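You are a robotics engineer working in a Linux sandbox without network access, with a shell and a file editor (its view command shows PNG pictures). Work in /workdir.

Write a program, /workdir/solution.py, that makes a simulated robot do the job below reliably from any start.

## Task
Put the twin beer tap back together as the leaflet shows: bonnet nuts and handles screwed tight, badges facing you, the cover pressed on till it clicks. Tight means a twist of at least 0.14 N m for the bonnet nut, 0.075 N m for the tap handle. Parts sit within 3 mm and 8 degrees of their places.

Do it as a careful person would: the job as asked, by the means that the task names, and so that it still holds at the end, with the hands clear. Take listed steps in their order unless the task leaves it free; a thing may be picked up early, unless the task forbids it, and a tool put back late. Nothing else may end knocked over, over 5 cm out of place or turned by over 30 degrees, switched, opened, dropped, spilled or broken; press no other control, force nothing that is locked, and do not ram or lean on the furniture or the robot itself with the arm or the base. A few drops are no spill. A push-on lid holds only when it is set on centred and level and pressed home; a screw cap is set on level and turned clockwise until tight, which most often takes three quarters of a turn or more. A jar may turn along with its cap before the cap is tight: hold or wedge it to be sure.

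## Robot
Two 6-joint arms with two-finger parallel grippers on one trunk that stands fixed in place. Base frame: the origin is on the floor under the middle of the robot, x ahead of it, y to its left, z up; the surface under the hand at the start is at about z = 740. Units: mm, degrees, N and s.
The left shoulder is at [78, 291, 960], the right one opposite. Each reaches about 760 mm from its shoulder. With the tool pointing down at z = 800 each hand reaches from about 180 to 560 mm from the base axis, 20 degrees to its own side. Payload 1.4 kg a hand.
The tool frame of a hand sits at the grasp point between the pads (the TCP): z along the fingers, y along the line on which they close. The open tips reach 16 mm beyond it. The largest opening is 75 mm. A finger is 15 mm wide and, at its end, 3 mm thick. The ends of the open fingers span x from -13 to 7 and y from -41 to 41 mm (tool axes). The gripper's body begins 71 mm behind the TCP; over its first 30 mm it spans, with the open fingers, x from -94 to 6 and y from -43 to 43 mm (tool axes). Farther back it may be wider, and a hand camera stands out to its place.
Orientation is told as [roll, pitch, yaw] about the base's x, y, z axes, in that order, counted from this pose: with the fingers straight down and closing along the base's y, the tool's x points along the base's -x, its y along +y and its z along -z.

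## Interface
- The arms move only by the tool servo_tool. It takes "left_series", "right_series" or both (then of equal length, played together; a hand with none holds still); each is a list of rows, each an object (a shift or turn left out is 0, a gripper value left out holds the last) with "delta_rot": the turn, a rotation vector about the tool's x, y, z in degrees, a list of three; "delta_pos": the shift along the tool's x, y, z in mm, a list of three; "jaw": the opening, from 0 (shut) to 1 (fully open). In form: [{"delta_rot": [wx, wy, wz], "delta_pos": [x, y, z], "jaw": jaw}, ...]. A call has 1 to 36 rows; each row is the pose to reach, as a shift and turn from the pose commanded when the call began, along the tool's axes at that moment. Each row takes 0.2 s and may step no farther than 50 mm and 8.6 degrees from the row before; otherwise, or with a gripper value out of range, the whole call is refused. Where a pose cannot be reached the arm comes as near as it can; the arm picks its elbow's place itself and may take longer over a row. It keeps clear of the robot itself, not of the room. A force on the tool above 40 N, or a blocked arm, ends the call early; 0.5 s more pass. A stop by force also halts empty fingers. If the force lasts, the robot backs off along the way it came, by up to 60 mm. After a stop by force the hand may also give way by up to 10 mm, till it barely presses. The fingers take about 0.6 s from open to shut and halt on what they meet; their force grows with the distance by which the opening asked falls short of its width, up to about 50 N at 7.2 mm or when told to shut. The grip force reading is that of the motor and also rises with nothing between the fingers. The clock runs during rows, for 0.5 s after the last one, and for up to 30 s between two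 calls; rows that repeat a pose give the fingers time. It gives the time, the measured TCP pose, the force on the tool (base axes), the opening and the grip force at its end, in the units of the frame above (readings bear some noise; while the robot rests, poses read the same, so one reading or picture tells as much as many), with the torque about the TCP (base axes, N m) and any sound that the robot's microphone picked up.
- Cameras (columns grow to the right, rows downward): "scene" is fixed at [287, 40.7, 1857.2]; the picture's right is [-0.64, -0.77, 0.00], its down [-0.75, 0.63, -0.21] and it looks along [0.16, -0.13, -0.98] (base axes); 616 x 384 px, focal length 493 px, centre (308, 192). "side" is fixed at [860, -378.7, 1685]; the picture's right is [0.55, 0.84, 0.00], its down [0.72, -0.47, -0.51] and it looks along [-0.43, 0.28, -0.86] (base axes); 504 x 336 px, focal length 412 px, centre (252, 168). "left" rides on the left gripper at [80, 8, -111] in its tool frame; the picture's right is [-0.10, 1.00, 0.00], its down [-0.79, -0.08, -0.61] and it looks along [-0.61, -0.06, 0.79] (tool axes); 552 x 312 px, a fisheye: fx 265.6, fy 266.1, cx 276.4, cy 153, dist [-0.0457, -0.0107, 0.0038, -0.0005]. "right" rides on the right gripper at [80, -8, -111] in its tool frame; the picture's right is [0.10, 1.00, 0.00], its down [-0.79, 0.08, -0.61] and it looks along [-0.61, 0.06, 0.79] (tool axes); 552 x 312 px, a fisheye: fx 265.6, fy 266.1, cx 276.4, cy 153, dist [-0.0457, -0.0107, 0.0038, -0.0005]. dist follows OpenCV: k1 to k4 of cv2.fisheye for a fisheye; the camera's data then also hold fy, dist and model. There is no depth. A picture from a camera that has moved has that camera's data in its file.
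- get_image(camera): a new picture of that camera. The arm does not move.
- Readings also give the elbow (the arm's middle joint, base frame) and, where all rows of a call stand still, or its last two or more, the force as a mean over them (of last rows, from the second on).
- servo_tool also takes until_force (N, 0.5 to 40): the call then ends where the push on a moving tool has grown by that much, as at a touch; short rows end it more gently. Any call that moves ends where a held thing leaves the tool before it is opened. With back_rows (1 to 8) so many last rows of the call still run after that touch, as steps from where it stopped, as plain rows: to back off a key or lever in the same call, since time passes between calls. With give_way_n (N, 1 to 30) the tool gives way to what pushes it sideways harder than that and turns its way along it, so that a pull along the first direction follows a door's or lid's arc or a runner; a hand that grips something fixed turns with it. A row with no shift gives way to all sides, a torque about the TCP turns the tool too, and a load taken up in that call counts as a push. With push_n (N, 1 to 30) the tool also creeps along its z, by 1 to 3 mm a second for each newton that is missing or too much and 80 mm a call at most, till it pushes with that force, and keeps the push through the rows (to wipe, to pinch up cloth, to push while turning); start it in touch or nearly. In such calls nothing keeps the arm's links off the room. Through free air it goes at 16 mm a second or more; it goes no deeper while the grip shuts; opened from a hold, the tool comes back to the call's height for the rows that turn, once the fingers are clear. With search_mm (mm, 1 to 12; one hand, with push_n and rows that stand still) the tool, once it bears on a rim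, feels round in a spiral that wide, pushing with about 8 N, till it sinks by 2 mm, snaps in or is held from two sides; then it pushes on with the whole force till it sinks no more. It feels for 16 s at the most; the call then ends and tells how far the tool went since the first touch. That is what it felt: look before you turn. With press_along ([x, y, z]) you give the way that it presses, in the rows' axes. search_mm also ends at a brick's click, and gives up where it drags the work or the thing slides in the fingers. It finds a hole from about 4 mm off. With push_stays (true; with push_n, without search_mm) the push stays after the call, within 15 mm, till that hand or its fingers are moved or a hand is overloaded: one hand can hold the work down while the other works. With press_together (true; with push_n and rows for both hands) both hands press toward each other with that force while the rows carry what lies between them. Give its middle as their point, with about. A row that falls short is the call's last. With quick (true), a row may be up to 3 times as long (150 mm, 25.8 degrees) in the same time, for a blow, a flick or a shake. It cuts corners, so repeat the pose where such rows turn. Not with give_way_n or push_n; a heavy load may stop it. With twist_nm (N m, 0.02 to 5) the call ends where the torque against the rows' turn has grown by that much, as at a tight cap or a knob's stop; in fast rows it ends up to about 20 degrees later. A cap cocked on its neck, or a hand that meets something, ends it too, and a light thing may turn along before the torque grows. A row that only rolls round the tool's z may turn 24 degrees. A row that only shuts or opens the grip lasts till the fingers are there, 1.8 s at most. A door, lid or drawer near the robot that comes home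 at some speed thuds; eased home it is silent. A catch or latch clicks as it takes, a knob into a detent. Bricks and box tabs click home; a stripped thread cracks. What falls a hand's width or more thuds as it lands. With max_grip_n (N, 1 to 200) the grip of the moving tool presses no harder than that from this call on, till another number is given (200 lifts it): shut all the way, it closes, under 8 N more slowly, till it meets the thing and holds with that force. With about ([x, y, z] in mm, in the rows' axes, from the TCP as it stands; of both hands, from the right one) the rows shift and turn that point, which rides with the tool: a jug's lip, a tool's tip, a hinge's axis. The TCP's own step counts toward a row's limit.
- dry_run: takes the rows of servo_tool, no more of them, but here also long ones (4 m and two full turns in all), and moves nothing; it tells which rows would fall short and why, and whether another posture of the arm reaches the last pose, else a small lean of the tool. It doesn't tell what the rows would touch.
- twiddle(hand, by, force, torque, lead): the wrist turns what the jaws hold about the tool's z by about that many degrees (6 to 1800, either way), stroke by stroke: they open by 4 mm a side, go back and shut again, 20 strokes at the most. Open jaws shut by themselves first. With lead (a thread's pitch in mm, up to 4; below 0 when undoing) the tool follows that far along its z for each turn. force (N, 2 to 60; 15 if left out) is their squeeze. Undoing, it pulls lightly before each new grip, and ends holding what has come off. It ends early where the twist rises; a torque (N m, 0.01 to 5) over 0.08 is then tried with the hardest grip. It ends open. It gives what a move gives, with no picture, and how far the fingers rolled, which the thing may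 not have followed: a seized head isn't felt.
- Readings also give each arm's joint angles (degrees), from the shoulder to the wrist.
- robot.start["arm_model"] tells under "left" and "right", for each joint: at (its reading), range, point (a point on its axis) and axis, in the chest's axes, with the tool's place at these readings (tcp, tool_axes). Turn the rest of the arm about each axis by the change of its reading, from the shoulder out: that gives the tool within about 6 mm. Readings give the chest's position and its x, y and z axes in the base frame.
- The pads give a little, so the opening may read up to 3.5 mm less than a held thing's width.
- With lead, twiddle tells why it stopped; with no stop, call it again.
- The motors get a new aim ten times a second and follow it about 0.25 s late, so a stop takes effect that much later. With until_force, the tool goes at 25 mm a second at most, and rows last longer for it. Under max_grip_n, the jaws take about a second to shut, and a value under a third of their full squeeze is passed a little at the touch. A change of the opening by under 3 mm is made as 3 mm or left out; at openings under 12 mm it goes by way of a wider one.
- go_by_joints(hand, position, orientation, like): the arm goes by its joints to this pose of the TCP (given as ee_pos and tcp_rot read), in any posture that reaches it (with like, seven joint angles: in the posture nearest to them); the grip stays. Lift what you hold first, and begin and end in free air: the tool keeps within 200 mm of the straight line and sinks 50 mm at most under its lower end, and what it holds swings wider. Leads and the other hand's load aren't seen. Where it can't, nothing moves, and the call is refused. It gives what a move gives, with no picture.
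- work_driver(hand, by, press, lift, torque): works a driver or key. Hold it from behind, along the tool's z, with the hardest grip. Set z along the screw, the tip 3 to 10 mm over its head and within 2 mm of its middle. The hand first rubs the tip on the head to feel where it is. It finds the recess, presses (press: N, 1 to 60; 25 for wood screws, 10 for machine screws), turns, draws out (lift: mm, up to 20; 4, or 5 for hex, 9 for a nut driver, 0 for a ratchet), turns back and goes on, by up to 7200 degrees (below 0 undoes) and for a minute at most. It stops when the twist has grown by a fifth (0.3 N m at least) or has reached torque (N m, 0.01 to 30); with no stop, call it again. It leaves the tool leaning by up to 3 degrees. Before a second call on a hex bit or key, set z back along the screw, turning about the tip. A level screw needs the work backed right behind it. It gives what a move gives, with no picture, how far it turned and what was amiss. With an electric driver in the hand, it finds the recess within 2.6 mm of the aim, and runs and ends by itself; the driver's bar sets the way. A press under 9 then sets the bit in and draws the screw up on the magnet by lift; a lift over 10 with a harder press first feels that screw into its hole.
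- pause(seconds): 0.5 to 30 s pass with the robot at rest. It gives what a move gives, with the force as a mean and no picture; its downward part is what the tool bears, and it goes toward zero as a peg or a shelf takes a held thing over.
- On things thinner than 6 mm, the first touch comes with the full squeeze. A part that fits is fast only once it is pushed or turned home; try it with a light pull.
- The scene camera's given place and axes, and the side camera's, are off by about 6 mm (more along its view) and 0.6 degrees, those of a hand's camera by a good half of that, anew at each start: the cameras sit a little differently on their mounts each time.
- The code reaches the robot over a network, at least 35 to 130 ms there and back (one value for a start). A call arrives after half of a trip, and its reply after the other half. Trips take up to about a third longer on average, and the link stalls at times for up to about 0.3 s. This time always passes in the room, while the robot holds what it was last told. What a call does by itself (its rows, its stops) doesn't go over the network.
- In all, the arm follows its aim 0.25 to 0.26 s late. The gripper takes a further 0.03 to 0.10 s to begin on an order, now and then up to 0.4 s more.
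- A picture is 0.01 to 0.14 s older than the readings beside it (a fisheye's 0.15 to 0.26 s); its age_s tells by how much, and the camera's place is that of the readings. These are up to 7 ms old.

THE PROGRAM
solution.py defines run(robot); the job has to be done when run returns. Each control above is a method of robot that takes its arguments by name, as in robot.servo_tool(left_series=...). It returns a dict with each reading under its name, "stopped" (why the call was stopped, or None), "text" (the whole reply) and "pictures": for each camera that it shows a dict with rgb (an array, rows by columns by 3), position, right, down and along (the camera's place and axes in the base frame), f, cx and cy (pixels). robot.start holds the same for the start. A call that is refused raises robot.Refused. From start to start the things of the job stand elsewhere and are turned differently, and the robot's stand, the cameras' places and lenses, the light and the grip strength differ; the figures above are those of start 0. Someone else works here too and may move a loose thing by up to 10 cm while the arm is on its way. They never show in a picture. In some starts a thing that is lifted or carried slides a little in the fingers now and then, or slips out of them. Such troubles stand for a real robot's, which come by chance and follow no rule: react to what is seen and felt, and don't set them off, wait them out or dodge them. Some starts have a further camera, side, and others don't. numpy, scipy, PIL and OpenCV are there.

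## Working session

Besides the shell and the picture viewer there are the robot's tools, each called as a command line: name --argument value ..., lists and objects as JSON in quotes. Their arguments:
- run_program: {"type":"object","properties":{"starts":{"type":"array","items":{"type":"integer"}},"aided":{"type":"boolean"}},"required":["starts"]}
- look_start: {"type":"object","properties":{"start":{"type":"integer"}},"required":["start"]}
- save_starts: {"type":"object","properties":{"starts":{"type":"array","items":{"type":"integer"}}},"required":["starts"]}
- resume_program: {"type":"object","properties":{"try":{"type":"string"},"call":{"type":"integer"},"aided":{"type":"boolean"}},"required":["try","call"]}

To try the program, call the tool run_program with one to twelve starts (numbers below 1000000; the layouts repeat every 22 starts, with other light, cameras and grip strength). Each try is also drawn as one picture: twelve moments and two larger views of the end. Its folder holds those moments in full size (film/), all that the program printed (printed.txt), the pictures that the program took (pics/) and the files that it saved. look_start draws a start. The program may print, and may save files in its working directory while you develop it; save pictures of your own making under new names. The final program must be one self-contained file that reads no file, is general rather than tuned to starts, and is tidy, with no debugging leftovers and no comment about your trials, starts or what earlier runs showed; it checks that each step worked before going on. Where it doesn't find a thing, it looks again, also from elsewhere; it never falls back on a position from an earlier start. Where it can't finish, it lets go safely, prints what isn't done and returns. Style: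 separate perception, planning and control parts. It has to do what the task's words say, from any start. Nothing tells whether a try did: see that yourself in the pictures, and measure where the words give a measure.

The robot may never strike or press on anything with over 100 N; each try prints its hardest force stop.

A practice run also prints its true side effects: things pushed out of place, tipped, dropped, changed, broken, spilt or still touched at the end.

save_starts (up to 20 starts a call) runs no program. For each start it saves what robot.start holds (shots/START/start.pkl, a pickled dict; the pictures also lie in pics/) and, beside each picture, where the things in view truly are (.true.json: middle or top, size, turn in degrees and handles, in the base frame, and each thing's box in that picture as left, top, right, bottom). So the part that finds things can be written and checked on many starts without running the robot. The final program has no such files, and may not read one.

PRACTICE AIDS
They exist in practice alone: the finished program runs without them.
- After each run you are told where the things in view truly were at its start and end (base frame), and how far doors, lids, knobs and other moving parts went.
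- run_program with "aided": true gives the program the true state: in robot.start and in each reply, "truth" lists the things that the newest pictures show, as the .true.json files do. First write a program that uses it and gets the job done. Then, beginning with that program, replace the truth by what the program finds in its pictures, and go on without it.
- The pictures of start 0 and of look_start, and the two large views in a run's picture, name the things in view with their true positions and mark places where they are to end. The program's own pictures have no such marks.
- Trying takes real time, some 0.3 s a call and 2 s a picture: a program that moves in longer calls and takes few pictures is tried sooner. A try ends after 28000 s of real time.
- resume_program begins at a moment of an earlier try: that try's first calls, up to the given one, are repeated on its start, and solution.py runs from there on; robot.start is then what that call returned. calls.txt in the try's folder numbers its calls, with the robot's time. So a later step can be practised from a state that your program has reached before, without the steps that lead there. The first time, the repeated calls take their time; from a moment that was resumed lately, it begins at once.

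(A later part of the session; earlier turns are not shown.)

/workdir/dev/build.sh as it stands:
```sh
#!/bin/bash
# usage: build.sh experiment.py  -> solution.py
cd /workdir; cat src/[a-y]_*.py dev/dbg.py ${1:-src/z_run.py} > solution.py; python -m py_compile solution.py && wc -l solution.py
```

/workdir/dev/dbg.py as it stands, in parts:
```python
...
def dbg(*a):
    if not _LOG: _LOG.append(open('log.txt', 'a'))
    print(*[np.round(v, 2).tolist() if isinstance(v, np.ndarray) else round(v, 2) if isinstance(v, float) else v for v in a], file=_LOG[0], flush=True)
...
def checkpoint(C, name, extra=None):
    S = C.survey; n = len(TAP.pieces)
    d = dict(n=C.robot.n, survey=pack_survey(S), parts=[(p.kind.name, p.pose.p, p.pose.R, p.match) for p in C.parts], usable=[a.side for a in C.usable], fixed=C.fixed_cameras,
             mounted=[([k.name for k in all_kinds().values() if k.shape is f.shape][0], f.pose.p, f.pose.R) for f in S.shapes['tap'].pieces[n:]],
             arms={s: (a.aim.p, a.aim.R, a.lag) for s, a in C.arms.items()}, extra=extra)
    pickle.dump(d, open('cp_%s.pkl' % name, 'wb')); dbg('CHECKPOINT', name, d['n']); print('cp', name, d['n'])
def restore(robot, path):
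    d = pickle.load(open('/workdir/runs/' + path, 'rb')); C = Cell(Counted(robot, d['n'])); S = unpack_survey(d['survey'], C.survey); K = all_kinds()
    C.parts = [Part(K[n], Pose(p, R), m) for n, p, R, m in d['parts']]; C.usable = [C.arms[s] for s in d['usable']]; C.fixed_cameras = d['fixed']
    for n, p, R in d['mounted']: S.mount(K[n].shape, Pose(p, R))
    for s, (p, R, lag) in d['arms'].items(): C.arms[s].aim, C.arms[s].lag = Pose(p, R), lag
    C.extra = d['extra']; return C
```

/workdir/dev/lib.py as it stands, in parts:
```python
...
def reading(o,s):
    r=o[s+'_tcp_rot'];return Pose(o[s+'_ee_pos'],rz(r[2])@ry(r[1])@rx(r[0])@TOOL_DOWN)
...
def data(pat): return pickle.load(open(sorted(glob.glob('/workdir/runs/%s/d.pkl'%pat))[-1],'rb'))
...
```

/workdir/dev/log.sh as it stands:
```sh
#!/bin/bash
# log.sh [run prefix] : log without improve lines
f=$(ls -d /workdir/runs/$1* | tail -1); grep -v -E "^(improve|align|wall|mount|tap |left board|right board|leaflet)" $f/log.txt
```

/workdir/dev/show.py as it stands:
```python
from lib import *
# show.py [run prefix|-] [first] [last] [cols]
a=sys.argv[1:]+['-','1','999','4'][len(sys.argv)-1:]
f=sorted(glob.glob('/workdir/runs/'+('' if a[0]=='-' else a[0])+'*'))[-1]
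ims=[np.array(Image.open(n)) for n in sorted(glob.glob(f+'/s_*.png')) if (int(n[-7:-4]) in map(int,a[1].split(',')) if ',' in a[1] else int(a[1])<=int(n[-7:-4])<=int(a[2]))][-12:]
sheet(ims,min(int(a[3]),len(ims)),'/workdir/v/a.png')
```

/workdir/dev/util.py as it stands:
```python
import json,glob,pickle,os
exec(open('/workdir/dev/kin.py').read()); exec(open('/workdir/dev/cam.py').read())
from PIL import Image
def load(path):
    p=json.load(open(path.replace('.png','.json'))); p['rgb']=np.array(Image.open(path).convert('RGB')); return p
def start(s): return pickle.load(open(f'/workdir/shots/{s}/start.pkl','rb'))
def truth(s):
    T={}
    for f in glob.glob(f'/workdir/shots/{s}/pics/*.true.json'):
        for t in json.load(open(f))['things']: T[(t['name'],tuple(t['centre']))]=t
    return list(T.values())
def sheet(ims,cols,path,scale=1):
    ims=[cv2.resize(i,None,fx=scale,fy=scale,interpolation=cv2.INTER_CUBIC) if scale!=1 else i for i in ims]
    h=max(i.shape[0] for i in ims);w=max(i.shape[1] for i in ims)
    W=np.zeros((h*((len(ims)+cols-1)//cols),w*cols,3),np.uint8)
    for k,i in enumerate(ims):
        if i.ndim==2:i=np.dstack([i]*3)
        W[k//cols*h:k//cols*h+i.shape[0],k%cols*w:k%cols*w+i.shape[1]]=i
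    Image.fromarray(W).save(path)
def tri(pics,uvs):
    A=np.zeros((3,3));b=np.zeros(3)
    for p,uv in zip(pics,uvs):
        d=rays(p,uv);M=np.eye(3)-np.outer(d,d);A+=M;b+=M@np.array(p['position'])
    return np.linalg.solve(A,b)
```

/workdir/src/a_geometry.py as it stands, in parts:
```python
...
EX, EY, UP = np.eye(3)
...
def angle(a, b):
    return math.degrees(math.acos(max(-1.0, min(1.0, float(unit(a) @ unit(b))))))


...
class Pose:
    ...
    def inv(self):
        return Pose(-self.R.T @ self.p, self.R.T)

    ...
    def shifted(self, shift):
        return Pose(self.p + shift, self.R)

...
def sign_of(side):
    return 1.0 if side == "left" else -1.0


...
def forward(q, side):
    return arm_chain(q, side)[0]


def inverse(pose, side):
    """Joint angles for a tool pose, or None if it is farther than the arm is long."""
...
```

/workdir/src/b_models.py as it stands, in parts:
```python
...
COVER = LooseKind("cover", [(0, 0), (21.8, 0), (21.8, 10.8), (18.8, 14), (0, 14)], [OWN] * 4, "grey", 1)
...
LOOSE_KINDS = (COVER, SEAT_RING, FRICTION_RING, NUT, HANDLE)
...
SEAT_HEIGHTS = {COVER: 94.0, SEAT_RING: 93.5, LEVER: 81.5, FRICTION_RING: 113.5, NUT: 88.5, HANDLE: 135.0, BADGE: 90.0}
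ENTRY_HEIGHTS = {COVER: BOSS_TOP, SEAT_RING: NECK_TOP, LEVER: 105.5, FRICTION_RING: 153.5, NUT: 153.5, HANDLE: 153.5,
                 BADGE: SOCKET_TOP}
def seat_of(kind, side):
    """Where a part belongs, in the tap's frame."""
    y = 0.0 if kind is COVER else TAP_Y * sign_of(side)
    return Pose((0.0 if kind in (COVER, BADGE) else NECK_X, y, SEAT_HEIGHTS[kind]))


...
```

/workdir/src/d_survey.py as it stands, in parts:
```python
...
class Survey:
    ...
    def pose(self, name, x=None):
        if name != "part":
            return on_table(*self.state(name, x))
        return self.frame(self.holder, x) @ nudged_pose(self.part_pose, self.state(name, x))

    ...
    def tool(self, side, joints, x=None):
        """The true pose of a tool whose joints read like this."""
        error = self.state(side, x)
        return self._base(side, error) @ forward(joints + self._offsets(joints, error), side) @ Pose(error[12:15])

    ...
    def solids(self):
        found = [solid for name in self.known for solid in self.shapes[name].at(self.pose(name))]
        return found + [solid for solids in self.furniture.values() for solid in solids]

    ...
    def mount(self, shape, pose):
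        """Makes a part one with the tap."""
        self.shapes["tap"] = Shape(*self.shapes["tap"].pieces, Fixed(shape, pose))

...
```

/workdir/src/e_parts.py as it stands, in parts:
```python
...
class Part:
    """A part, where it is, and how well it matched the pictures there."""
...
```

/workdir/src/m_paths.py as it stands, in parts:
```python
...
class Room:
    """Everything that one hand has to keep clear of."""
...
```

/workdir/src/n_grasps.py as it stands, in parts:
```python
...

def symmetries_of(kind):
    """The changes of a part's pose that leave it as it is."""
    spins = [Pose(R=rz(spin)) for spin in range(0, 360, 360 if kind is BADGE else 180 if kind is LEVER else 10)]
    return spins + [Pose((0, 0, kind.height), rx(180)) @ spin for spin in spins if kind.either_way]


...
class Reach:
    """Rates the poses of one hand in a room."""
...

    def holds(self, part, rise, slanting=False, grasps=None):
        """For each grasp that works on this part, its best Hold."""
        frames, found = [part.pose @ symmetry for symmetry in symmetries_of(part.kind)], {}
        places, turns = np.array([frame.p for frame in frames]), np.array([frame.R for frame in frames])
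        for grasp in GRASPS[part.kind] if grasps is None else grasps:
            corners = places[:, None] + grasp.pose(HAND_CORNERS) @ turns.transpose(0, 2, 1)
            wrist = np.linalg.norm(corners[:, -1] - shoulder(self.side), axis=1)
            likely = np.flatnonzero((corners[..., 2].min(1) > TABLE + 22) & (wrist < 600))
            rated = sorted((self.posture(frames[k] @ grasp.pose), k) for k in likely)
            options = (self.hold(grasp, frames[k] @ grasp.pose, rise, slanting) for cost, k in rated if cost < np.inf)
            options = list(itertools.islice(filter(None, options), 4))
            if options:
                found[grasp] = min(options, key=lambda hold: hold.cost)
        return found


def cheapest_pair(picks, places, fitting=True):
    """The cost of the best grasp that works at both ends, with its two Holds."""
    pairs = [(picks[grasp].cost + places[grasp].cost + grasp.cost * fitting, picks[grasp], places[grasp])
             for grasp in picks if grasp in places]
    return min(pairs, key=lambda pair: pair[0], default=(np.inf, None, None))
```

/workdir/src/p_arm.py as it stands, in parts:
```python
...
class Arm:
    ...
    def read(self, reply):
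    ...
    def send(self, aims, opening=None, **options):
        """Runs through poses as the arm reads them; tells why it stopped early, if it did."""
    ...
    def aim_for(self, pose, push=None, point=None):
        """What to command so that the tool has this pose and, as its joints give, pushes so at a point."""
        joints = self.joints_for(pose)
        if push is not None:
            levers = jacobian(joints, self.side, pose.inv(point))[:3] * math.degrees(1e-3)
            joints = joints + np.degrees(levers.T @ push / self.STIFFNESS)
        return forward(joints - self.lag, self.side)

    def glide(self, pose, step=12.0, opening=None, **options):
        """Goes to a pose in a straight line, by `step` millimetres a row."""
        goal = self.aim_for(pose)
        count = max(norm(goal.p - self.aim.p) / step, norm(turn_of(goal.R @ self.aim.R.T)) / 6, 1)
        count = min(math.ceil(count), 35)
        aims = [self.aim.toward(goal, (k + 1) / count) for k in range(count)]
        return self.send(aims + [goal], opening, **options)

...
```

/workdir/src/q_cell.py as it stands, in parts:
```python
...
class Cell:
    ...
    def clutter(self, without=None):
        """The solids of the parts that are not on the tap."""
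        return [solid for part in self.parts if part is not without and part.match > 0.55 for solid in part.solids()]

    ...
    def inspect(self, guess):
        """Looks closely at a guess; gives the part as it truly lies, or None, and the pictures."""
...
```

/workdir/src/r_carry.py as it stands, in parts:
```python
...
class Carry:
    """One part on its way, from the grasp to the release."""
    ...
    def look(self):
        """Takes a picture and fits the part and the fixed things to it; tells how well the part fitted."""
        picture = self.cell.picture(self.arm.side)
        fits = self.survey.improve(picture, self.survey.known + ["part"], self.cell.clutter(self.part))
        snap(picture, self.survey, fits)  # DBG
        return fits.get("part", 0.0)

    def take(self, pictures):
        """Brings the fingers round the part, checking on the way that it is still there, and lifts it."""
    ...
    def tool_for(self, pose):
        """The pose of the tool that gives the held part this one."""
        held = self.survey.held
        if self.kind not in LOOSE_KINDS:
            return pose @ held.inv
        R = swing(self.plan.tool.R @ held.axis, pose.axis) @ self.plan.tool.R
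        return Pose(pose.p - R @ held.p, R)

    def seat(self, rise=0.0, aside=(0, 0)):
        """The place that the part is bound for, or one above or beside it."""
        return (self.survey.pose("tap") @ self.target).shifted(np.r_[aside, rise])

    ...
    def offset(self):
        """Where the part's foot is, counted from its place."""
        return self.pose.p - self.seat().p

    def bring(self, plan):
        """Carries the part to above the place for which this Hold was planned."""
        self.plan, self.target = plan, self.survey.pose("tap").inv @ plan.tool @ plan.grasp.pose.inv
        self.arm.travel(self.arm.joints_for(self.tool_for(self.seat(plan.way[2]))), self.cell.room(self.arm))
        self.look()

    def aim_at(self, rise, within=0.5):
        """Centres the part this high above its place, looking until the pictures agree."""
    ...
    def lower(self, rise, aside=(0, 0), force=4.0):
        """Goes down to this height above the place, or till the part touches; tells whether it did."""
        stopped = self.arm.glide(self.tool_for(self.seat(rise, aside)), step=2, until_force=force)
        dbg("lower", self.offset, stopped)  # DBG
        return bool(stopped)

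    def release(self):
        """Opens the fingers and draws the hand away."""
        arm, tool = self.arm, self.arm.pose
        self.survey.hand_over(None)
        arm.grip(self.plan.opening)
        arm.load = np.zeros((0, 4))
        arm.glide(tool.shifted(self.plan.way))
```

run_program --starts '[3,9]'

```text
start 3: the program ran to its end; ended at 52 s after 44 calls; force stops 0; side effects: none; picture: runs/022_start3/film.png
truly, at the start (base frame, mm): seat ring middle [608.0, 162.0, 746.0], turned 105.0 degrees; ball lever middle [498.0, 267.0, 788.0], turned -91.0 degrees; friction ring middle [347.0, 169.0, 744.0], turned 82.0 degrees; beer badge middle [496.0, 192.0, 783.0], turned -91.0 degrees; seat ring middle [327.0, 22.0, 746.0], turned 138.0 degrees; ball lever middle [417.0, -335.0, 788.0], turned -115.0 degrees; friction ring middle [586.0, -77.0, 744.0], turned 100.0 degrees; water badge middle [450.0, -267.0, 783.0], turned -115.0 degrees; bonnet nut middle [365.0, 105.0, 757.0], turned 31.0 degrees; tap handle middle [303.0, 207.0, 751.0], turned -25.0 degrees; bonnet nut middle [407.0, -107.0, 757.0], turned -2.0 degrees; tap handle middle [301.0, -265.0, 756.0], turned -140.0 degrees; manifold cover middle [262.0, -84.0, 747.0], turned -165.0 degrees; parts board middle [458.0, 267.0, 759.0], turned -91.0 degrees; parts board middle [381.0, -317.0, 759.0], turned -115.0 degrees
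truly, at the end (base frame, mm): seat ring middle [608.0, 162.0, 746.0], turned 105.0 degrees; ball lever middle [498.0, 267.0, 788.0], turned -91.0 degrees; friction ring middle [347.0, 169.0, 744.0], turned 82.0 degrees; beer badge middle [496.0, 192.0, 783.0], turned -91.0 degrees; seat ring middle [327.0, 22.0, 746.0], turned 138.0 degrees; ball lever middle [417.0, -335.0, 788.0], turned -115.0 degrees; friction ring middle [586.0, -77.0, 744.0], turned 100.0 degrees; water badge middle [450.0, -267.0, 783.0], turned -115.0 degrees; bonnet nut middle [365.0, 105.0, 757.0], turned 31.0 degrees; tap handle middle [303.0, 207.0, 751.0], turned -25.0 degrees; bonnet nut middle [407.0, -107.0, 757.0], turned -2.0 degrees; tap handle middle [301.0, -265.0, 756.0], turned -140.0 degrees; manifold cover middle [262.0, -84.0, 747.0], turned -165.0 degrees; parts board middle [381.0, -317.0, 759.0], turned -115.0 degrees; parts board middle [458.0, 267.0, 759.0], turned -91.0 degrees
cp a 44

start 9: the program ran to its end; ended at 46 s after 40 calls; force stops 0; side effects: none; picture: runs/022_start9/film.png
truly, at the start (base frame, mm): seat ring middle [361.0, 114.0, 756.0], turned -138.0 degrees; ball lever middle [456.0, 220.0, 788.0], turned -85.0 degrees; friction ring middle [472.0, 282.0, 754.0], turned 9.0 degrees; beer badge middle [462.0, 146.0, 783.0], turned -85.0 degrees; seat ring middle [391.0, -152.0, 746.0], turned 114.0 degrees; ball lever middle [537.0, -275.0, 788.0], turned -90.0 degrees; friction ring middle [653.0, -230.0, 744.0], turned 69.0 degrees; water badge middle [537.0, -200.0, 783.0], turned -90.0 degrees; bonnet nut middle [544.0, 221.0, 757.0], turned 155.0 degrees; tap handle middle [332.0, 355.0, 755.0], turned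 43.0 degrees; bonnet nut middle [653.0, -327.0, 757.0], turned 28.0 degrees; tap handle middle [369.0, -221.0, 751.0], turned -159.0 degrees; manifold cover middle [385.0, 41.0, 747.0], turned -131.0 degrees; parts board middle [416.0, 217.0, 759.0], turned -85.0 degrees; parts board middle [497.0, -275.0, 759.0], turned -90.0 degrees
truly, at the end (base frame, mm): seat ring middle [361.0, 114.0, 756.0], turned -138.0 degrees; ball lever middle [456.0, 220.0, 788.0], turned -85.0 degrees; friction ring middle [472.0, 282.0, 754.0], turned 9.0 degrees; beer badge middle [462.0, 146.0, 783.0], turned -85.0 degrees; seat ring middle [391.0, -152.0, 746.0], turned 114.0 degrees; ball lever middle [537.0, -275.0, 788.0], turned -90.0 degrees; friction ring middle [653.0, -230.0, 744.0], turned 69.0 degrees; water badge middle [537.0, -200.0, 783.0], turned -90.0 degrees; bonnet nut middle [544.0, 221.0, 757.0], turned 155.0 degrees; tap handle middle [332.0, 355.0, 755.0], turned 43.0 degrees; bonnet nut middle [653.0, -327.0, 757.0], turned 28.0 degrees; tap handle middle [369.0, -221.0, 751.0], turned -159.0 degrees; manifold cover middle [385.0, 41.0, 747.0], turned -131.0 degrees; parts board middle [416.0, 217.0, 759.0], turned -85.0 degrees; parts board middle [497.0, -275.0, 759.0], turned -90.0 degrees
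cp a 40
```

```bash
cd /workdir && dev/log.sh 022_start3 | grep stock; cat >> dev/dbg.py <<'E'
def fetch(C, kind, side):
    S = C.survey; tap = S.pose('tap')
    while True:
        c = sorted([p for p in C.parts if p.kind is kind], key=lambda p: -p.match)[:2 if side == 'left' and kind is not COVER else 1]
        part, pics = C.inspect(max(c, key=lambda p: tap.inv(p.middle)[1] * sign_of(side)))
        if part: break
    goal = Part(kind, tap @ seat_of(kind, side)); best = []
    for arm in C.usable:
        R = Reach(S, arm.side, Room(S.solids() + C.clutter(part)))
        best.append(cheapest_pair(R.holds(part, 45, kind in LOOSE_KINDS), R.holds(goal, ENTRY_HEIGHTS[kind] - SEAT_HEIGHTS[kind] + 15, flips=False)))
    cost, pick, place = min(best, key=lambda v: v[0]); dbg('plan', cost, pick.side, angle(pick.tool.axis, -UP), angle(place.tool.axis, -UP), pick.opening, pick.way)
    K = Carry(C, part, pick); K.take(pics); K.bring(place); return K
E
python - <<'E'
p='/workdir/src/n_grasps.py';s=open(p).read()
s=s.replace("def symmetries_of(kind):","def symmetries_of(kind, flips):").replace("for spin in spins if kind.either_way]","for spin in spins if kind.either_way and flips]")
s=s.replace("slanting=False, grasps=None):","slanting=False, flips=True, grasps=None):").replace("symmetries_of(part.kind)]","symmetries_of(part.kind, flips)]")
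open(p,'w').write(s)
E
cat > dev/x3.py <<'E'
def run(robot):
    C=restore(robot,'022_start3/cp_a.pkl');S=C.survey
    K=fetch(C,COVER,'left');a=K.arm
    K.aim_at(14);K.lower(-3);K.look();dbg('offset',K.offset)
    for F in(8,16,24,30):
        a.send([a.aim_for(K.tool_for(K.seat(K.offset[2] if F==8 else z)),-F*UP,K.pose.p)]*4)
        if F==8:z=K.offset[2]+2
        K.look();dbg('offset',F,K.offset)
    a.glide(K.tool_for(K.seat(K.offset[2])));K.release();K.look();dbg('offset',K.offset)
    S.mount(COVER.shape,seat_of(COVER,'left'));checkpoint(C,'b')
E
dev/build.sh dev/x3.py
```

```text
stock [('ball', 496, 269, 788, 1.0), ('badg', 494, 194, 783, 1.0), ('ball', 417, -330, 788, 1.0), ('badg', 449, -263, 783, 1.0), ('bonn', 405, -104, 757, 0.94), ('seat', 608, 163, 745, 0.93), ('hand', 301, 209, 750, 0.85), ('bonn', 364, 109, 757, 0.89), ('hand', 286, -245, 753, 0.78), ('cove', 260, -84, 747, 0.84), ('fric', 345, 172, 749, 0.75), ('fric', 582, -72, 747, 0.73), ('seat', 324, 24, 747, 0.71), ('hand', 554, -21, 767, 0.59), ('hand', 267, -64, 750, 0.46), ('bonn', 298, -260, 756, 0.5), ('bonn', 899, 147, 756, 0.59), ('bonn', 891, -429, 757, 0.59), ('bonn', 887, 184, 761, 0.53), ('hand', 162, -315, 750, 0.48), ('bonn', 261, -81, 756, 0.41), ('bonn', 889, 247, 761, 0.51), ('cove', 287, -246, 757, 0.42), ('seat', 335, 195, 748, 0.41), ('cove', 320, 195, 747, 0.32), ('cove', 283, 214, 756, 0.29), ('seat', 479, 45, 754, 0.39), ('seat', 480, -105, 751, 0.38), ('seat', 161, 581, 745, 0.38), ('seat', 480, -30, 754, 0.36), ('cove', 602, 153, 758, 0.24), ('seat', 151, -377, 748, 0.33), ('seat', 550, 93, 751, 0.33)]
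1944 solution.py
```

resume_program --try "022_start3" --call 44

```text
start 3: the program ran to its end; ended at 128 s after 51 calls; force stops 0; side effects: none; picture: runs/023_start3/film.png
truly, at the start (base frame, mm): seat ring middle [608.0, 162.0, 746.0], turned 105.0 degrees; ball lever middle [498.0, 267.0, 788.0], turned -91.0 degrees; friction ring middle [347.0, 169.0, 744.0], turned 82.0 degrees; beer badge middle [496.0, 192.0, 783.0], turned -91.0 degrees; seat ring middle [327.0, 22.0, 746.0], turned 138.0 degrees; ball lever middle [417.0, -335.0, 788.0], turned -115.0 degrees; friction ring middle [586.0, -77.0, 744.0], turned 100.0 degrees; water badge middle [450.0, -267.0, 783.0], turned -115.0 degrees; bonnet nut middle [365.0, 105.0, 757.0], turned 31.0 degrees; tap handle middle [303.0, 207.0, 751.0], turned -25.0 degrees; bonnet nut middle [407.0, -107.0, 757.0], turned -2.0 degrees; tap handle middle [301.0, -265.0, 756.0], turned -140.0 degrees; manifold cover middle [262.0, -84.0, 747.0], turned -165.0 degrees; parts board middle [458.0, 267.0, 759.0], turned -91.0 degrees; parts board middle [381.0, -317.0, 759.0], turned -115.0 degrees
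truly, at the end (base frame, mm): seat ring middle [608.0, 162.0, 746.0], turned 105.0 degrees; ball lever middle [498.0, 267.0, 788.0], turned -91.0 degrees; friction ring middle [347.0, 169.0, 744.0], turned 82.0 degrees; beer badge middle [496.0, 192.0, 783.0], turned -91.0 degrees; seat ring middle [327.0, 22.0, 746.0], turned 138.0 degrees; ball lever middle [417.0, -335.0, 788.0], turned -115.0 degrees; friction ring middle [586.0, -77.0, 744.0], turned 100.0 degrees; water badge middle [450.0, -267.0, 783.0], turned -115.0 degrees; bonnet nut middle [365.0, 105.0, 757.0], turned 31.0 degrees; tap handle middle [303.0, 207.0, 751.0], turned -25.0 degrees; bonnet nut middle [407.0, -107.0, 757.0], turned -2.0 degrees; tap handle middle [301.0, -265.0, 756.0], turned -140.0 degrees; manifold cover middle [532.0, -10.0, 844.0], turned -117.0 degrees; leaflet middle [797.0, -82.0, 873.0], turned -88.0 degrees; parts board middle [381.0, -317.0, 759.0], turned -115.0 degrees; parts board middle [458.0, 267.0, 759.0], turned -91.0 degrees
cp b 95
```

```bash
cd /workdir && dev/log.sh | cut -c1-220; cd dev; python show.py
```

```text
  send r 9 to [229.1, -104.8, 824.1] err [0.1, -2.6, -1.2] [0.0, 0.3, 0.2] F [0.7, 0.4, 1.5] T [-0.06, 0.07, 0.07] w 75.0 0.1  
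  send r 10 to [247.3, -118.0, 827.7] err [-2.6, 0.6, 2.4] [-0.1, -0.3, -0.0] F [-0.8, -0.6, 2.2] T [-0.06, 0.04, 0.02] w 75.0 0.1  
measure cover [(0, -28, 0.76, 0.77), (0, -56, 0.76, 0.77)]
inspect cover [262.24, -81.56, 746.9] 0.2 0.76
plan 1.04 left 29.81 30.0 57.6 [0.0, 0.0, 45.0]
  send r 12 to [238.9, -288.4, 1007.9] err [-1.4, 0.3, -0.1] [0.1, -0.1, 0.4] F [-1.3, -0.1, -2.3] T [0.04, -0.01, 0.05] w 75.0 0.0  
  send l 14 to [260.7, -76.0, 804.5] err [-1.8, 0.1, 0.3] [0.0, 0.1, 0.2] F [0.9, -0.2, 0.2] T [0.09, 0.02, 0.01] w 58.1 0.0  
  send l 2 to [259.9, -76.6, 804.6] err [-1.1, 0.2, -0.4] [0.1, -0.0, 0.3] F [-1.6, 2.3, 1.6] T [0.07, 0.0, 0.01] w 58.1 0.0  
snap 1 {'tap': 0.6355690033951492, 'right board': 0.7137232937188693, 'part': 0.8037712785412927}
  send l 4 to [262.9, -76.2, 780.0] err [0.6, 1.0, 1.8] [0.2, -0.3, 0.2] F [-0.1, 0.3, 1.6] T [0.08, 0.03, 0.05] w 58.1 0.1  
snap 2 {'tap': 0.6274561139829822, 'right board': 0.7515443736807977, 'part': 0.7861787772027555}
  send l 3 to [261.7, -76.5, 764.2] err [0.8, 1.5, 1.9] [0.3, -0.3, 0.0] F [0.7, 0.1, 1.6] T [0.03, 0.01, 0.01] w 58.1 0.1  
  send l 3 to [260.9, -77.1, 757.8] err [0.2, 1.4, -0.1] [0.5, -0.3, -0.2] F [-0.5, 1.6, 0.6] T [0.07, -0.01, 0.02] w 58.1 0.1  
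  send l 2 to [261.0, -78.1, 758.1] err [0.4, 0.5, 0.3] [0.3, -0.1, -0.4] F [-1.3, 1.0, 2.4] T [0.04, 0.02, -0.05] w 42.7 51.0 {'max_grip_n': 200} 
gripped 42.7 43.6
  send l 5 to [260.1, -78.0, 800.1] err [-0.7, 0.7, -2.5] [0.4, -0.1, -0.4] F [2.4, -1.2, -1.0] T [-0.05, -0.04, -0.06] w 42.7 51.2  
snap 3 {'tap': 0.6360686343343489, 'right board': 0.6753112138531197, 'part': 0.7068057810194069}
  send l 16 to [522.4, -7.0, 874.5] err [-4.5, -1.2, -0.9] [-0.2, 0.3, 0.2] F [-5.5, 3.2, -0.8] T [0.02, 0.01, -0.05] w 42.7 50.8  
snap 4 {'tap': 0.558364276317131, 'right board': 0.5506234715704148, 'part': 0.7061695581132817}
  send l 7 to [527.1, -7.6, 865.2] err [-1.3, -0.7, 1.6] [0.3, -0.1, 0.4] F [-0.2, -0.8, 2.0] T [0.02, 0.02, 0.04] w 42.7 51.3  
  send l 7 to [528.5, -4.4, 866.9] err [-0.6, -0.3, 1.9] [0.3, -0.1, 0.7] F [3.5, -3.8, 0.4] T [0.06, 0.04, 0.07] w 42.7 50.5  
  send l 7 to [526.9, -3.7, 864.2] err [-1.6, 0.7, -0.5] [0.4, 0.1, 0.5] F [2.8, -2.5, 0.3] T [0.03, 0.05, 0.08] w 42.7 51.3  
  send l 7 to [529.1, -5.4, 868.6] err [-0.3, -0.0, 1.5] [-0.0, 0.0, 0.3] F [-0.1, -0.9, 0.7] T [0.02, 0.02, 0.07] w 42.7 50.8  
snap 5 {'tap': 0.5725316503171117, 'right board': 0.5448615418507234, 'part': 0.6933094293820112}
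aim [0.51, -1.99, 15.53] 0.3
  send l 7 to [527.3, -3.7, 863.7] err [-0.8, 0.8, -1.5] [0.2, 0.2, 0.3] F [6.4, -5.3, 0.7] T [0.05, 0.05, 0.01] w 42.7 50.8  
  send l 7 to [529.2, -6.7, 870.7] err [0.7, -1.2, 2.6] [-0.0, -0.1, 0.3] F [-0.2, 0.1, 1.7] T [-0.07, -0.04, 0.05] w 42.7 50.7  
  send l 7 to [526.3, -3.5, 861.5] err [-1.0, -0.1, -2.6] [0.2, 0.3, 0.2] F [4.0, -2.7, 0.1] T [0.05, 0.04, 0.01] w 42.7 50.6  
  send l 7 to [528.7, -4.8, 870.3] err [-0.2, -0.3, 1.0] [0.3, 0.1, 0.3] F [2.5, -1.8, 0.6] T [0.01, 0.04, 0.02] w 42.7 51.0  
snap 6 {'tap': 0.5676512591665808, 'right board': 0.5354138187262341, 'part': 0.6943249653207595}
aim [0.67, -0.22, 17.32] 0.27
  send l 7 to [527.0, -3.2, 865.4] err [-1.0, 1.2, -0.3] [0.3, 0.1, 0.2] F [-4.0, 1.7, -0.2] T [0.07, -0.01, 0.04] w 42.7 50.7  
  send l 7 to [528.3, -5.4, 868.7] err [-0.5, 0.4, 1.7] [0.3, 0.1, 0.3] F [-1.7, 0.7, 1.1] T [0.03, 0.01, 0.06] w 42.7 50.8  
  send l 7 to [526.6, -2.9, 862.6] err [-1.9, 2.1, -2.5] [0.2, 0.4, 0.3] F [5.4, -3.9, -0.3] T [0.06, 0.04, 0.07] w 42.7 50.8  
  send l 7 to [528.7, -6.4, 871.0] err [-1.2, 0.4, 1.7] [0.3, -0.0, 0.3] F [0.8, -0.9, 0.4] T [0.04, 0.01, 0.05] w 42.7 51.3  
snap 7 {'tap': 0.5794182563978967, 'right board': 0.5475505995373398, 'part': 0.7276230112980513}
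aim [0.8, -1.96, 18.61] 0.43
  send l 7 to [528.4, -3.8, 865.5] err [-0.6, 1.1, 0.5] [0.4, -0.1, 0.5] F [-2.0, 1.8, 0.6] T [0.0, 0.0, 0.04] w 42.7 51.0  
  send l 7 to [529.1, -5.1, 868.7] err [0.7, 0.7, 2.5] [0.3, -0.1, 0.2] F [-2.4, 1.0, 0.4] T [0.04, 0.03, 0.07] w 42.7 51.1  
  send l 7 to [526.0, -4.7, 862.5] err [-1.2, 0.5, -1.7] [0.2, 0.2, 0.1] F [4.3, -3.7, 0.4] T [0.0, 0.02, 0.05] w 42.7 50.8  
  send l 7 to [528.3, -3.8, 867.7] err [-0.8, 1.2, -0.7] [0.2, 0.1, 0.3] F [2.0, -1.7, -0.1] T [0.02, 0.07, 0.04] w 42.7 50.9  
snap 8 {'tap': 0.5609880934748238, 'right board': 0.5293151145989667, 'part': 0.6874036684125303}
aim [0.48, 1.12, 14.49] 0.1
  send l 10 to [529.0, -4.6, 868.5] err [0.6, 1.4, 18.2] [0.2, -0.1, 0.6] F [-5.5, 3.1, 0.9] T [-0.01, 0.01, 0.01] w 42.7 50.9 {'until_force': 4.0} stopped in row 2 (left hand): the force on the tool changed by as much a
lower [1.35, -0.03, 15.91] stopped in row 2 (left hand): the force on the tool changed by as much as was asked; the commanded pose now lies on the row's line, as far along as the tool got
snap 9 {'tap': 0.5627923322977216, 'right board': 0.5405408326641397, 'part': 0.7105105139460282}
offset [1.76, 0.12, 16.29]
  send l 4 to [524.4, -1.5, 861.2] err [7.3, -4.2, 5.5] [-1.1, -1.5, -0.1] F [-7.1, 4.4, 5.0] T [-0.04, -0.12, 0.03] w 42.7 51.1  
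snap 10 {'tap': 0.5689231223263649, 'right board': 0.5440437970050541, 'part': 0.7143266544814285}
offset 8 [-3.3, 2.99, 10.05]
  send l 4 to [524.1, -0.8, 859.2] err [17.2, -10.4, 21.0] [-3.1, -4.3, -0.1] F [-7.1, 4.1, 21.2] T [-0.2, -0.16, 0.04] w 42.7 51.1  
snap 11 {'tap': 0.5489452159476681, 'right board': 0.5396482392076579, 'part': 0.6927751475552539}
offset 16 [-2.69, 2.66, 9.05]
  send l 4 to [521.1, -1.1, 854.6] err [24.8, -17.9, 27.3] [-5.1, -6.3, -0.3] F [-4.5, 3.6, 24.2] T [-0.44, -0.24, -0.06] w 42.7 51.2  
snap 12 {'tap': 0.24446303345649503, 'right board': 0.2758780449770093, 'part': 0.5900350851949562}
offset 24 [-7.22, 3.67, 1.85]
  send l 4 to [519.9, 0.2, 848.5] err [29.5, -21.5, 28.5] [-6.0, -6.9, -0.3] F [-3.6, 2.0, 24.9] T [-0.03, -0.05, -0.02] w 42.7 51.0  
snap 13 {'tap': 0.19547821853439123, 'right board': 0.24358872980074156, 'part': 0.37907257622182633}
offset 30 [-8.75, 5.13, -4.33]
  send l 6 to [524.6, -3.8, 858.1] err [-2.9, 0.7, 10.2] [-0.2, 0.6, -0.3] F [-9.4, 5.8, 16.7] T [0.15, 0.08, 0.01] w 42.7 50.1  
  send l 2 to [523.9, -3.8, 859.8] err [-3.5, 0.7, 12.0] [-0.4, 0.6, -0.4] F [-0.3, 0.8, -0.8] T [0.0, 0.02, -0.01] w 57.6 0.1 {'max_grip_n': 200} 
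  send l 4 to [523.5, -3.0, 878.9] err [-0.9, 0.7, -1.8] [-0.2, -0.2, -0.3] F [-0.9, 0.5, 0.0] T [0.01, -0.06, 0.01] w 57.6 0.0  
snap 14 {'tap': 0.5893325726977162, 'right board': 0.5517199197431073, 'part': 0.66439419618464}
offset [-3.06, 1.31, 4.31]
CHECKPOINT b 95
```

```bash
cd /workdir/dev; python show.py - 2,3,8,11,12,14 0 3; grep -n -i -E "click|sound" ../runs/023_start3/log.txt | head; cat ../runs/023_start3/calls.txt | tail -12 | cut -c1-150
```

```text
84 116.9 s servo_tool
85 117.0 s get_image
86 118.7 s servo_tool
87 118.8 s get_image
88 120.5 s servo_tool
89 120.7 s get_image
90 122.4 s servo_tool
91 122.5 s get_image
92 124.6 s servo_tool
93 126.7 s servo_tool
94 128.2 s servo_tool
95 128.3 s get_image
```

View /workdir/v/a.png

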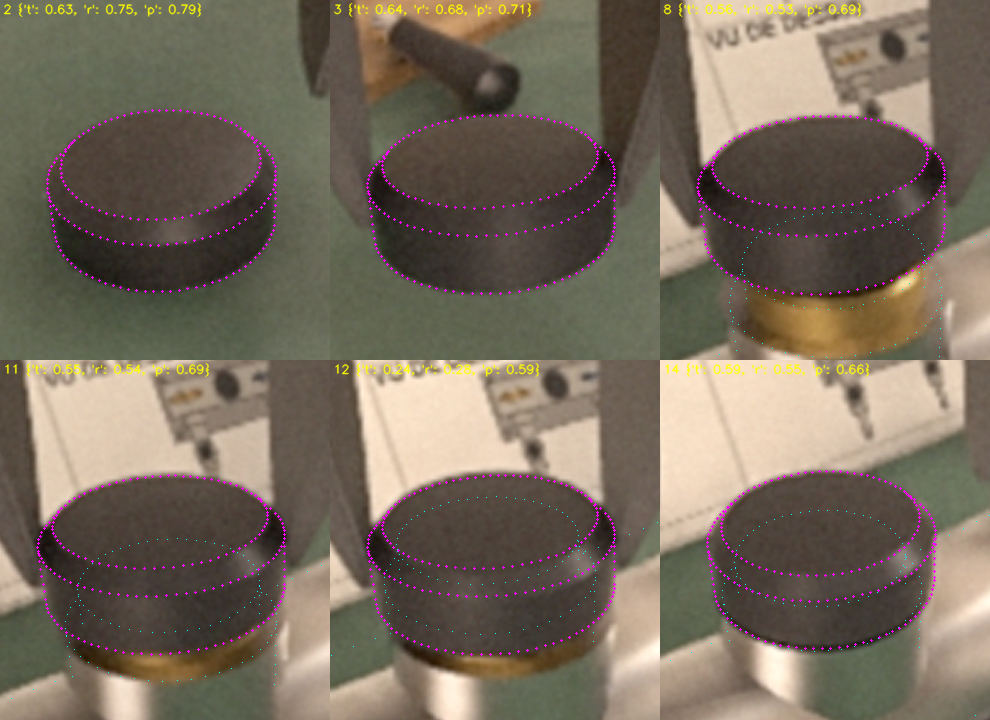

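View /workdir/runs/023_start3/film.png

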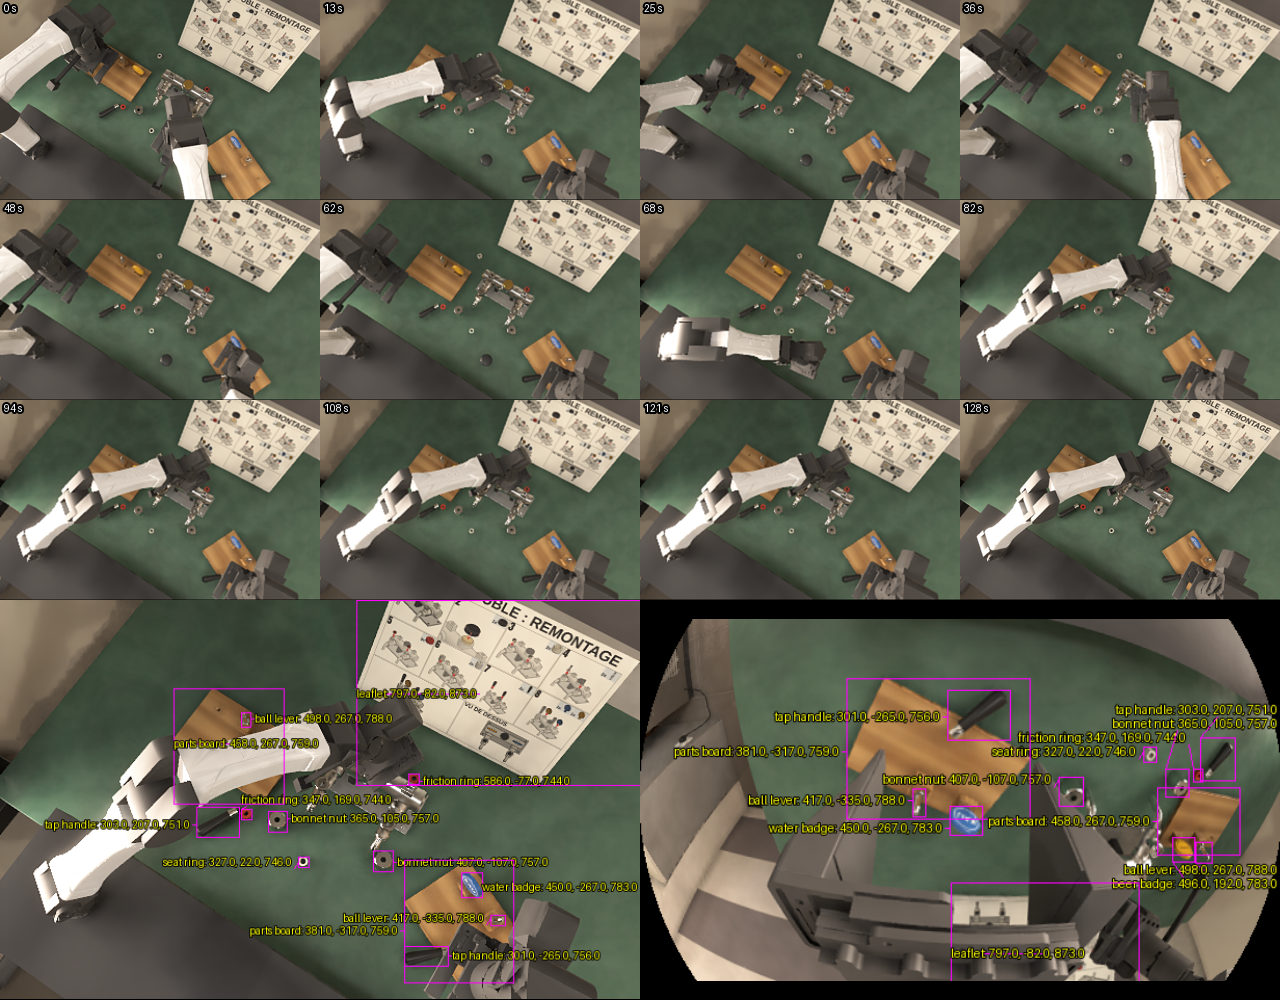

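```bash
cd /workdir && cat > dev/x3.py <<'E'
def run(robot):
    C=restore(robot,'023_start3/cp_b.pkl');S=C.survey;a=C.arms['left']
    a.glide(a.pose.shifted(UP*30));g=a.aim;q0=inverse(g,'left');D={}
    def go(name,aims):
        a.send(aims);D.setdefault(name,[]).append(np.r_[a.aim.p-g.p,a.reading.p-a.aim.p,a.joints-inverse(a.aim,'left'),a.force])
    up=lambda z:g.shifted(UP*z)
    for i in range(4):go('hold',[g]*2)
    for z in list(np.arange(1,9))+list(np.arange(7,-9,-1))+list(np.arange(-7,1)):go('steps',[up(z)]*2)
    for name,n in(('fast',3),('mid',8),('slow',24)):
        for i in range(5):go(name,[up(20)]*3+[up(20*(1-(k+1)/n)) for k in range(n)]+[g])
    for i in range(5):go('ease',[up(20)]*3+[up(z) for z in(16,12,9,7,5,4,3,2.4,1.8,1.3,.9,.6,.3,.1,0)])
    w=np.array([.5,.5,.5,.8,.8,.8])
    for i in range(6):go('gauss',[up(20*(-1)**i)]*3+[g]+[forward(q0+w*(-1)**k*(1-k/14),'left') for k in range(15)])
    for i in range(6):go('gauss2',[up(20*(-1)**i)]*3+[g]+[forward(q0+w*(-1)**(k//2)*(1-k//2/13),'left') for k in range(28)])
    pickle.dump(D,open('d.pkl','wb'))
E
dev/build.sh dev/x3.py
```

```text
1949 solution.py
```

resume_program --try "023_start3" --call 95

```text
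start 3: the program ran to its end; ended at 315 s after 69 calls; force stops 0; side effects: none; picture: runs/024_start3/film.png
truly, at the start (base frame, mm): seat ring middle [608.0, 162.0, 746.0], turned 105.0 degrees; ball lever middle [498.0, 267.0, 788.0], turned -91.0 degrees; friction ring middle [347.0, 169.0, 744.0], turned 82.0 degrees; beer badge middle [496.0, 192.0, 783.0], turned -91.0 degrees; seat ring middle [327.0, 22.0, 746.0], turned 138.0 degrees; ball lever middle [417.0, -335.0, 788.0], turned -115.0 degrees; friction ring middle [586.0, -77.0, 744.0], turned 100.0 degrees; water badge middle [450.0, -267.0, 783.0], turned -115.0 degrees; bonnet nut middle [365.0, 105.0, 757.0], turned 31.0 degrees; tap handle middle [303.0, 207.0, 751.0], turned -25.0 degrees; bonnet nut middle [407.0, -107.0, 757.0], turned -2.0 degrees; tap handle middle [301.0, -265.0, 756.0], turned -140.0 degrees; manifold cover middle [262.0, -84.0, 747.0], turned -165.0 degrees; parts board middle [458.0, 267.0, 759.0], turned -91.0 degrees; parts board middle [381.0, -317.0, 759.0], turned -115.0 degrees
truly, at the end (base frame, mm): seat ring middle [608.0, 162.0, 746.0], turned 105.0 degrees; ball lever middle [498.0, 267.0, 788.0], turned -91.0 degrees; friction ring middle [347.0, 169.0, 744.0], turned 82.0 degrees; beer badge middle [496.0, 192.0, 783.0], turned -91.0 degrees; seat ring middle [327.0, 22.0, 746.0], turned 138.0 degrees; ball lever middle [417.0, -335.0, 788.0], turned -115.0 degrees; friction ring middle [586.0, -77.0, 744.0], turned 100.0 degrees; water badge middle [450.0, -267.0, 783.0], turned -115.0 degrees; bonnet nut middle [365.0, 105.0, 757.0], turned 31.0 degrees; tap handle middle [303.0, 207.0, 751.0], turned -25.0 degrees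; bonnet nut middle [407.0, -107.0, 757.0], turned -2.0 degrees; tap handle middle [301.0, -265.0, 756.0], turned -140.0 degrees; manifold cover middle [532.0, -10.0, 844.0], turned -117.0 degrees; leaflet middle [797.0, -82.0, 873.0], turned -88.0 degrees; parts board middle [381.0, -317.0, 759.0], turned -115.0 degrees; parts board middle [458.0, 267.0, 759.0], turned -91.0 degrees
```

```bash
cd /workdir/dev && python -c "
from lib import *
D=data('024*')
for k,v in D.items():
    print(k)
    for r in v:print('%3.0f'%r[2],r[3:6].round(1),r[6:12],r[12:].round(0))
" | tr -s ' '
```

```text
hold
 0 [ 0.2 0.1 -2.6] [-0.02 0.17 0.25 -0.32 -0.02 -0.01] [-1. 0. -2.]
 0 [ 0.2 0.1 -2.6] [-0.02 0.17 0.25 -0.32 -0.02 -0.01] [-2. 2. -2.]
 0 [ 0.2 -0. -2.5] [-0.01 0.19 0.19 -0.28 -0.01 -0.01] [-1. 2. -1.]
 0 [ 0.3 -0. -2.4] [-0.02 0.22 0.12 -0.24 -0.02 -0.01] [-2. 1. -1.]
steps
 1 [ 0.4 0.6 -2.7] [-0.04 0.14 0.33 -0.36 0.12 0.06] [-2. 1. -1.]
 2 [ 0.7 0.4 -2. ] [-0.07 0.12 0.24 -0.36 0.01 0.03] [ 3. -3. 0.]
 3 [ 0. 0.6 -3. ] [-0.03 0.16 0.33 -0.28 0.07 -0.02] [-1. 1. -2.]
 4 [ 0.5 -0. -1. ] [-0.03 0.15 -0.04 -0.11 -0.01 -0.02] [ 3. -2. 1.]
 5 [ 0. 0.2 -2. ] [ 0.01 0.1 0.24 -0.23 0.1 0.02] [ 1. 0. -2.]
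 6 [ 0. 0.2 -2.9] [ 0.01 0.08 0.48 -0.45 0.1 0.02] [ 0. -0. -0.]
 7 [ 0.1 0.6 -2.1] [-0.03 -0.1 0.66 -0.55 0.09 -0.02] [ 4. -3. 1.]
 8 [ 0.7 -0.6 -0.1] [ 0.02 0.05 -0. -0.25 0.02 0.01] [ 1. -1. 1.]
 7 [ 0.7 -0.2 -0.5] [-0.02 0.26 -0.35 0.09 -0.01 -0.02] [ 1. -1. 1.]
 6 [-0.6 0.4 -1.8] [0.03 0.17 0. 0.13 0.09 0.03] [ 3. -2. 2.]
 5 [-0.4 0.2 -2.1] [ 0.03 0.41 -0.39 0.39 0.09 0.04] [-3. 1. -2.]
 4 [-0.4 0.1 -2. ] [ 0.04 0.43 -0.45 0.43 0.09 0.05] [-5. 3. -2.]
 3 [-0.3 -0. -1.3] [ 0.05 0.35 -0.43 0.39 0.1 0.05] [ 1. -1. 2.]
 2 [-0.2 0.2 -0.6] [ 0.02 0.35 -0.59 0.55 0.09 0.03] [ 2. -2. 1.]
 1 [-0.4 0.3 -1.3] [ 0.02 0.4 -0.56 0.56 0.08 0.03] [ 1. -2. 2.]
 0 [-0.4 0.4 -0.3] [ 0.01 0.39 -0.77 0.78 0.08 0.03] [ 1. -1. 1.]
 -1 [-0.5 0.2 -1.7] [ 0.04 0.38 -0.44 0.46 0.09 0.05] [ 3. -2. 2.]
 -2 [-0.6 0.4 -2.1] [ 0.02 0.32 -0.22 0.31 0.08 0.04] [ 3. -3. 1.]
 -3 [-0.4 1.3 -3.4] [-0.11 0.2 0.29 -0.09 -0.08 -0.08] [ 9. -6. 0.]
 -4 [-0.6 1.4 -4.3] [-0.11 -0.01 0.89 -0.58 -0.13 -0.17] [ 8. -5. 1.]
 -5 [ 0.6 1.1 -2.4] [-0.17 0.11 0.32 -0.33 -0.19 -0.15] [-3. 1. -1.]
 -6 [ 1.1 1.5 -1.7] [-0.24 0.18 0.03 -0.11 -0.23 -0.2 ] [-4. 1. -0.]
 -7 [ 1. 1.4 -0.8] [-0.23 0.17 -0.16 0.08 -0.22 -0.19] [ 1. -0. 2.]
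 -8 [ 1.1 1.2 -0.7] [-0.21 0.11 -0.02 -0.08 -0.21 -0.18] [ 1. -1. 2.]
 -7 [ 0.6 1.9 -3.3] [-0.25 0.11 0.49 -0.41 -0.24 -0.21] [ 2. -2. -0.]
 -6 [ 1.5 -0. -1.7] [-0.12 0.17 0.15 -0.52 -0.2 -0.2 ] [-4. 2. -2.]
 -5 [ 1.5 -0.7 -1.6] [-0.06 0.16 0.18 -0.64 -0.16 -0.15] [-3. 3. -2.]
 -4 [ 0.9 -1.4 -1.3] [ 0.04 0.12 0.19 -0.61 -0.16 -0.15] [-3. 2. -2.]
 -3 [ 0.7 -0.9 -2. ] [ 0. 0.1 0.34 -0.64 -0.19 -0.18] [ 1. -1. -1.]
 -2 [ 0.2 -0.5 -2.9] [-0.01 0.01 0.67 -0.79 -0.2 -0.19] [-1. -1. -1.]
 -1 [ 0.3 -0.5 -3.8] [-0.02 0.04 0.84 -0.97 -0.2 -0.19] [-0. 2. -2.]
 0 [ 0.6 0.6 -4. ] [-0.13 0.05 0.83 -0.88 -0.22 -0.2 ] [-0. -0. -2.]
fast
 0 [-0.1 2.2 -3.9] [-0.22 0.11 0.56 -0.27 -0.19 -0.26] [ 6. -3. 1.]
 0 [-2.1 1. -3.8] [-0. -0.24 1.16 -0.52 -0.18 -0.25] [ 7. -4. 2.]
 0 [-0.6 0.7 -1. ] [-0.08 -0.16 0.48 -0.22 -0.25 -0.24] [ 1. -1. 2.]
 0 [-0.6 0.1 -4.3] [ 0. 0.35 0.21 -0.17 -0.13 -0.16] [ 6. -4. 1.]
 0 [ 0.5 1.2 -2.6] [-0.16 0.34 -0.12 0.08 -0.15 -0.21] [ 4. -3. 1.]
mid
 0 [-0.5 1.7 -3.9] [-0.15 0.09 0.6 -0.29 -0.15 -0.2 ] [ 7. -5. 1.]
 0 [-0.7 0.9 -3.2] [-0.07 0.18 0.27 -0.05 -0.16 -0.22] [ 5. -3. 0.]
 0 [-1.3 0.9 -4.1] [-0.03 0.01 0.79 -0.4 -0.14 -0.19] [ 6. -4. 1.]
 0 [-1.6 0.3 -3.4] [ 0.04 0.04 0.58 -0.21 -0.16 -0.21] [ 5. -4. 1.]
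 0 [0.8 0.5 0.4] [-0.13 0.16 -0.37 0.21 -0.22 -0.2 ] [0. 0. 2.]
slow
 0 [-0.3 1.4 -3.5] [-0.13 0.2 0.31 -0.1 -0.14 -0.18] [ 5. -4. -0.]
 0 [-0.4 0.7 -2.1] [-0.09 0.03 0.36 -0.19 -0.26 -0.25] [ 4. -2. 0.]
 0 [-0.8 1.1 -3.2] [-0.11 -0.16 0.96 -0.6 -0.27 -0.26] [-3. 1. -0.]
 0 [-1.2 1.3 -4. ] [-0.08 -0.04 0.85 -0.41 -0.16 -0.22] [ 6. -4. 0.]
 0 [-0.4 0.8 -2. ] [-0.1 0.01 0.37 -0.18 -0.27 -0.26] [ 3. -2. 1.]
ease
 0 [-0.5 0.4 -3.6] [-0.06 0.19 0.39 -0.28 -0.25 -0.22] [ 4. -2. 2.]
 0 [ 0.1 1.2 -3.6] [-0.17 0.21 0.34 -0.26 -0.31 -0.31] [-0. 1. -2.]
 0 [-0.9 0.8 -4.3] [-0.08 0.13 0.62 -0.35 -0.27 -0.23] [ 6. -4. 1.]
 0 [-0.6 1.7 -1.3] [-0.17 -0.21 0.61 -0.2 -0.25 -0.22] [ 3. -3. 1.]
 0 [-0.8 1.3 -3.4] [-0.13 -0.06 0.8 -0.43 -0.28 -0.27] [ 5. -3. 1.]
gauss
 0 [-0.7 0.1 -4.1] [-0.03 0.05 0.79 -0.63 -0.28 -0.28] [-5. 3. -2.]
 0 [-0.3 -0.7 -3.3] [ 0.03 0.18 0.4 -0.48 -0.24 -0.23] [-3. 2. -2.]
 0 [-0.2 0.4 -2.5] [-0.09 0.01 0.51 -0.42 -0.35 -0.42] [-4. 1. -1.]
 0 [-0.1 -0.7 -0.9] [ 0.02 -0.02 0.28 -0.36 -0.23 -0.25] [-6. 3. -1.]
 0 [ 0.2 -0.1 -2.2] [-0.09 0.21 0.1 -0.22 -0.35 -0.24] [ 2. -2. 0.]
 0 [ 1.2 0.6 -0.5] [-0.24 -0.04 0.26 -0.43 -0.51 -0.39] [-6. 3. -2.]
gauss2
 0 [-0.2 -0.1 -2.5] [-0.04 0.1 0.36 -0.36 -0.28 -0.29] [-3. 1. -0.]
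 0 [ 0.8 -0.7 -0.4] [-0.04 0.11 -0.04 -0.27 -0.31 -0.39] [-3. 2. 0.]
 0 [-1.5 1.7 -4.1] [-0.14 -0.06 0.89 -0.33 -0.35 -0.36] [ 3. -2. 1.]
 0 [ 0. 0.3 -0.9] [-0.06 -0.44 1.08 -0.93 -0.26 -0.5 ] [-3. 2. -1.]
 0 [ 0. -0.6 -1.5] [-0.05 -0.15 0.69 -0.73 -0.46 -0.48] [ 4. -3. 0.]
 0 [ 0.5 -0.9 -1.3] [ 0.01 0.04 0.29 -0.53 -0.18 -0.17] [-5. 4. -1.]
```

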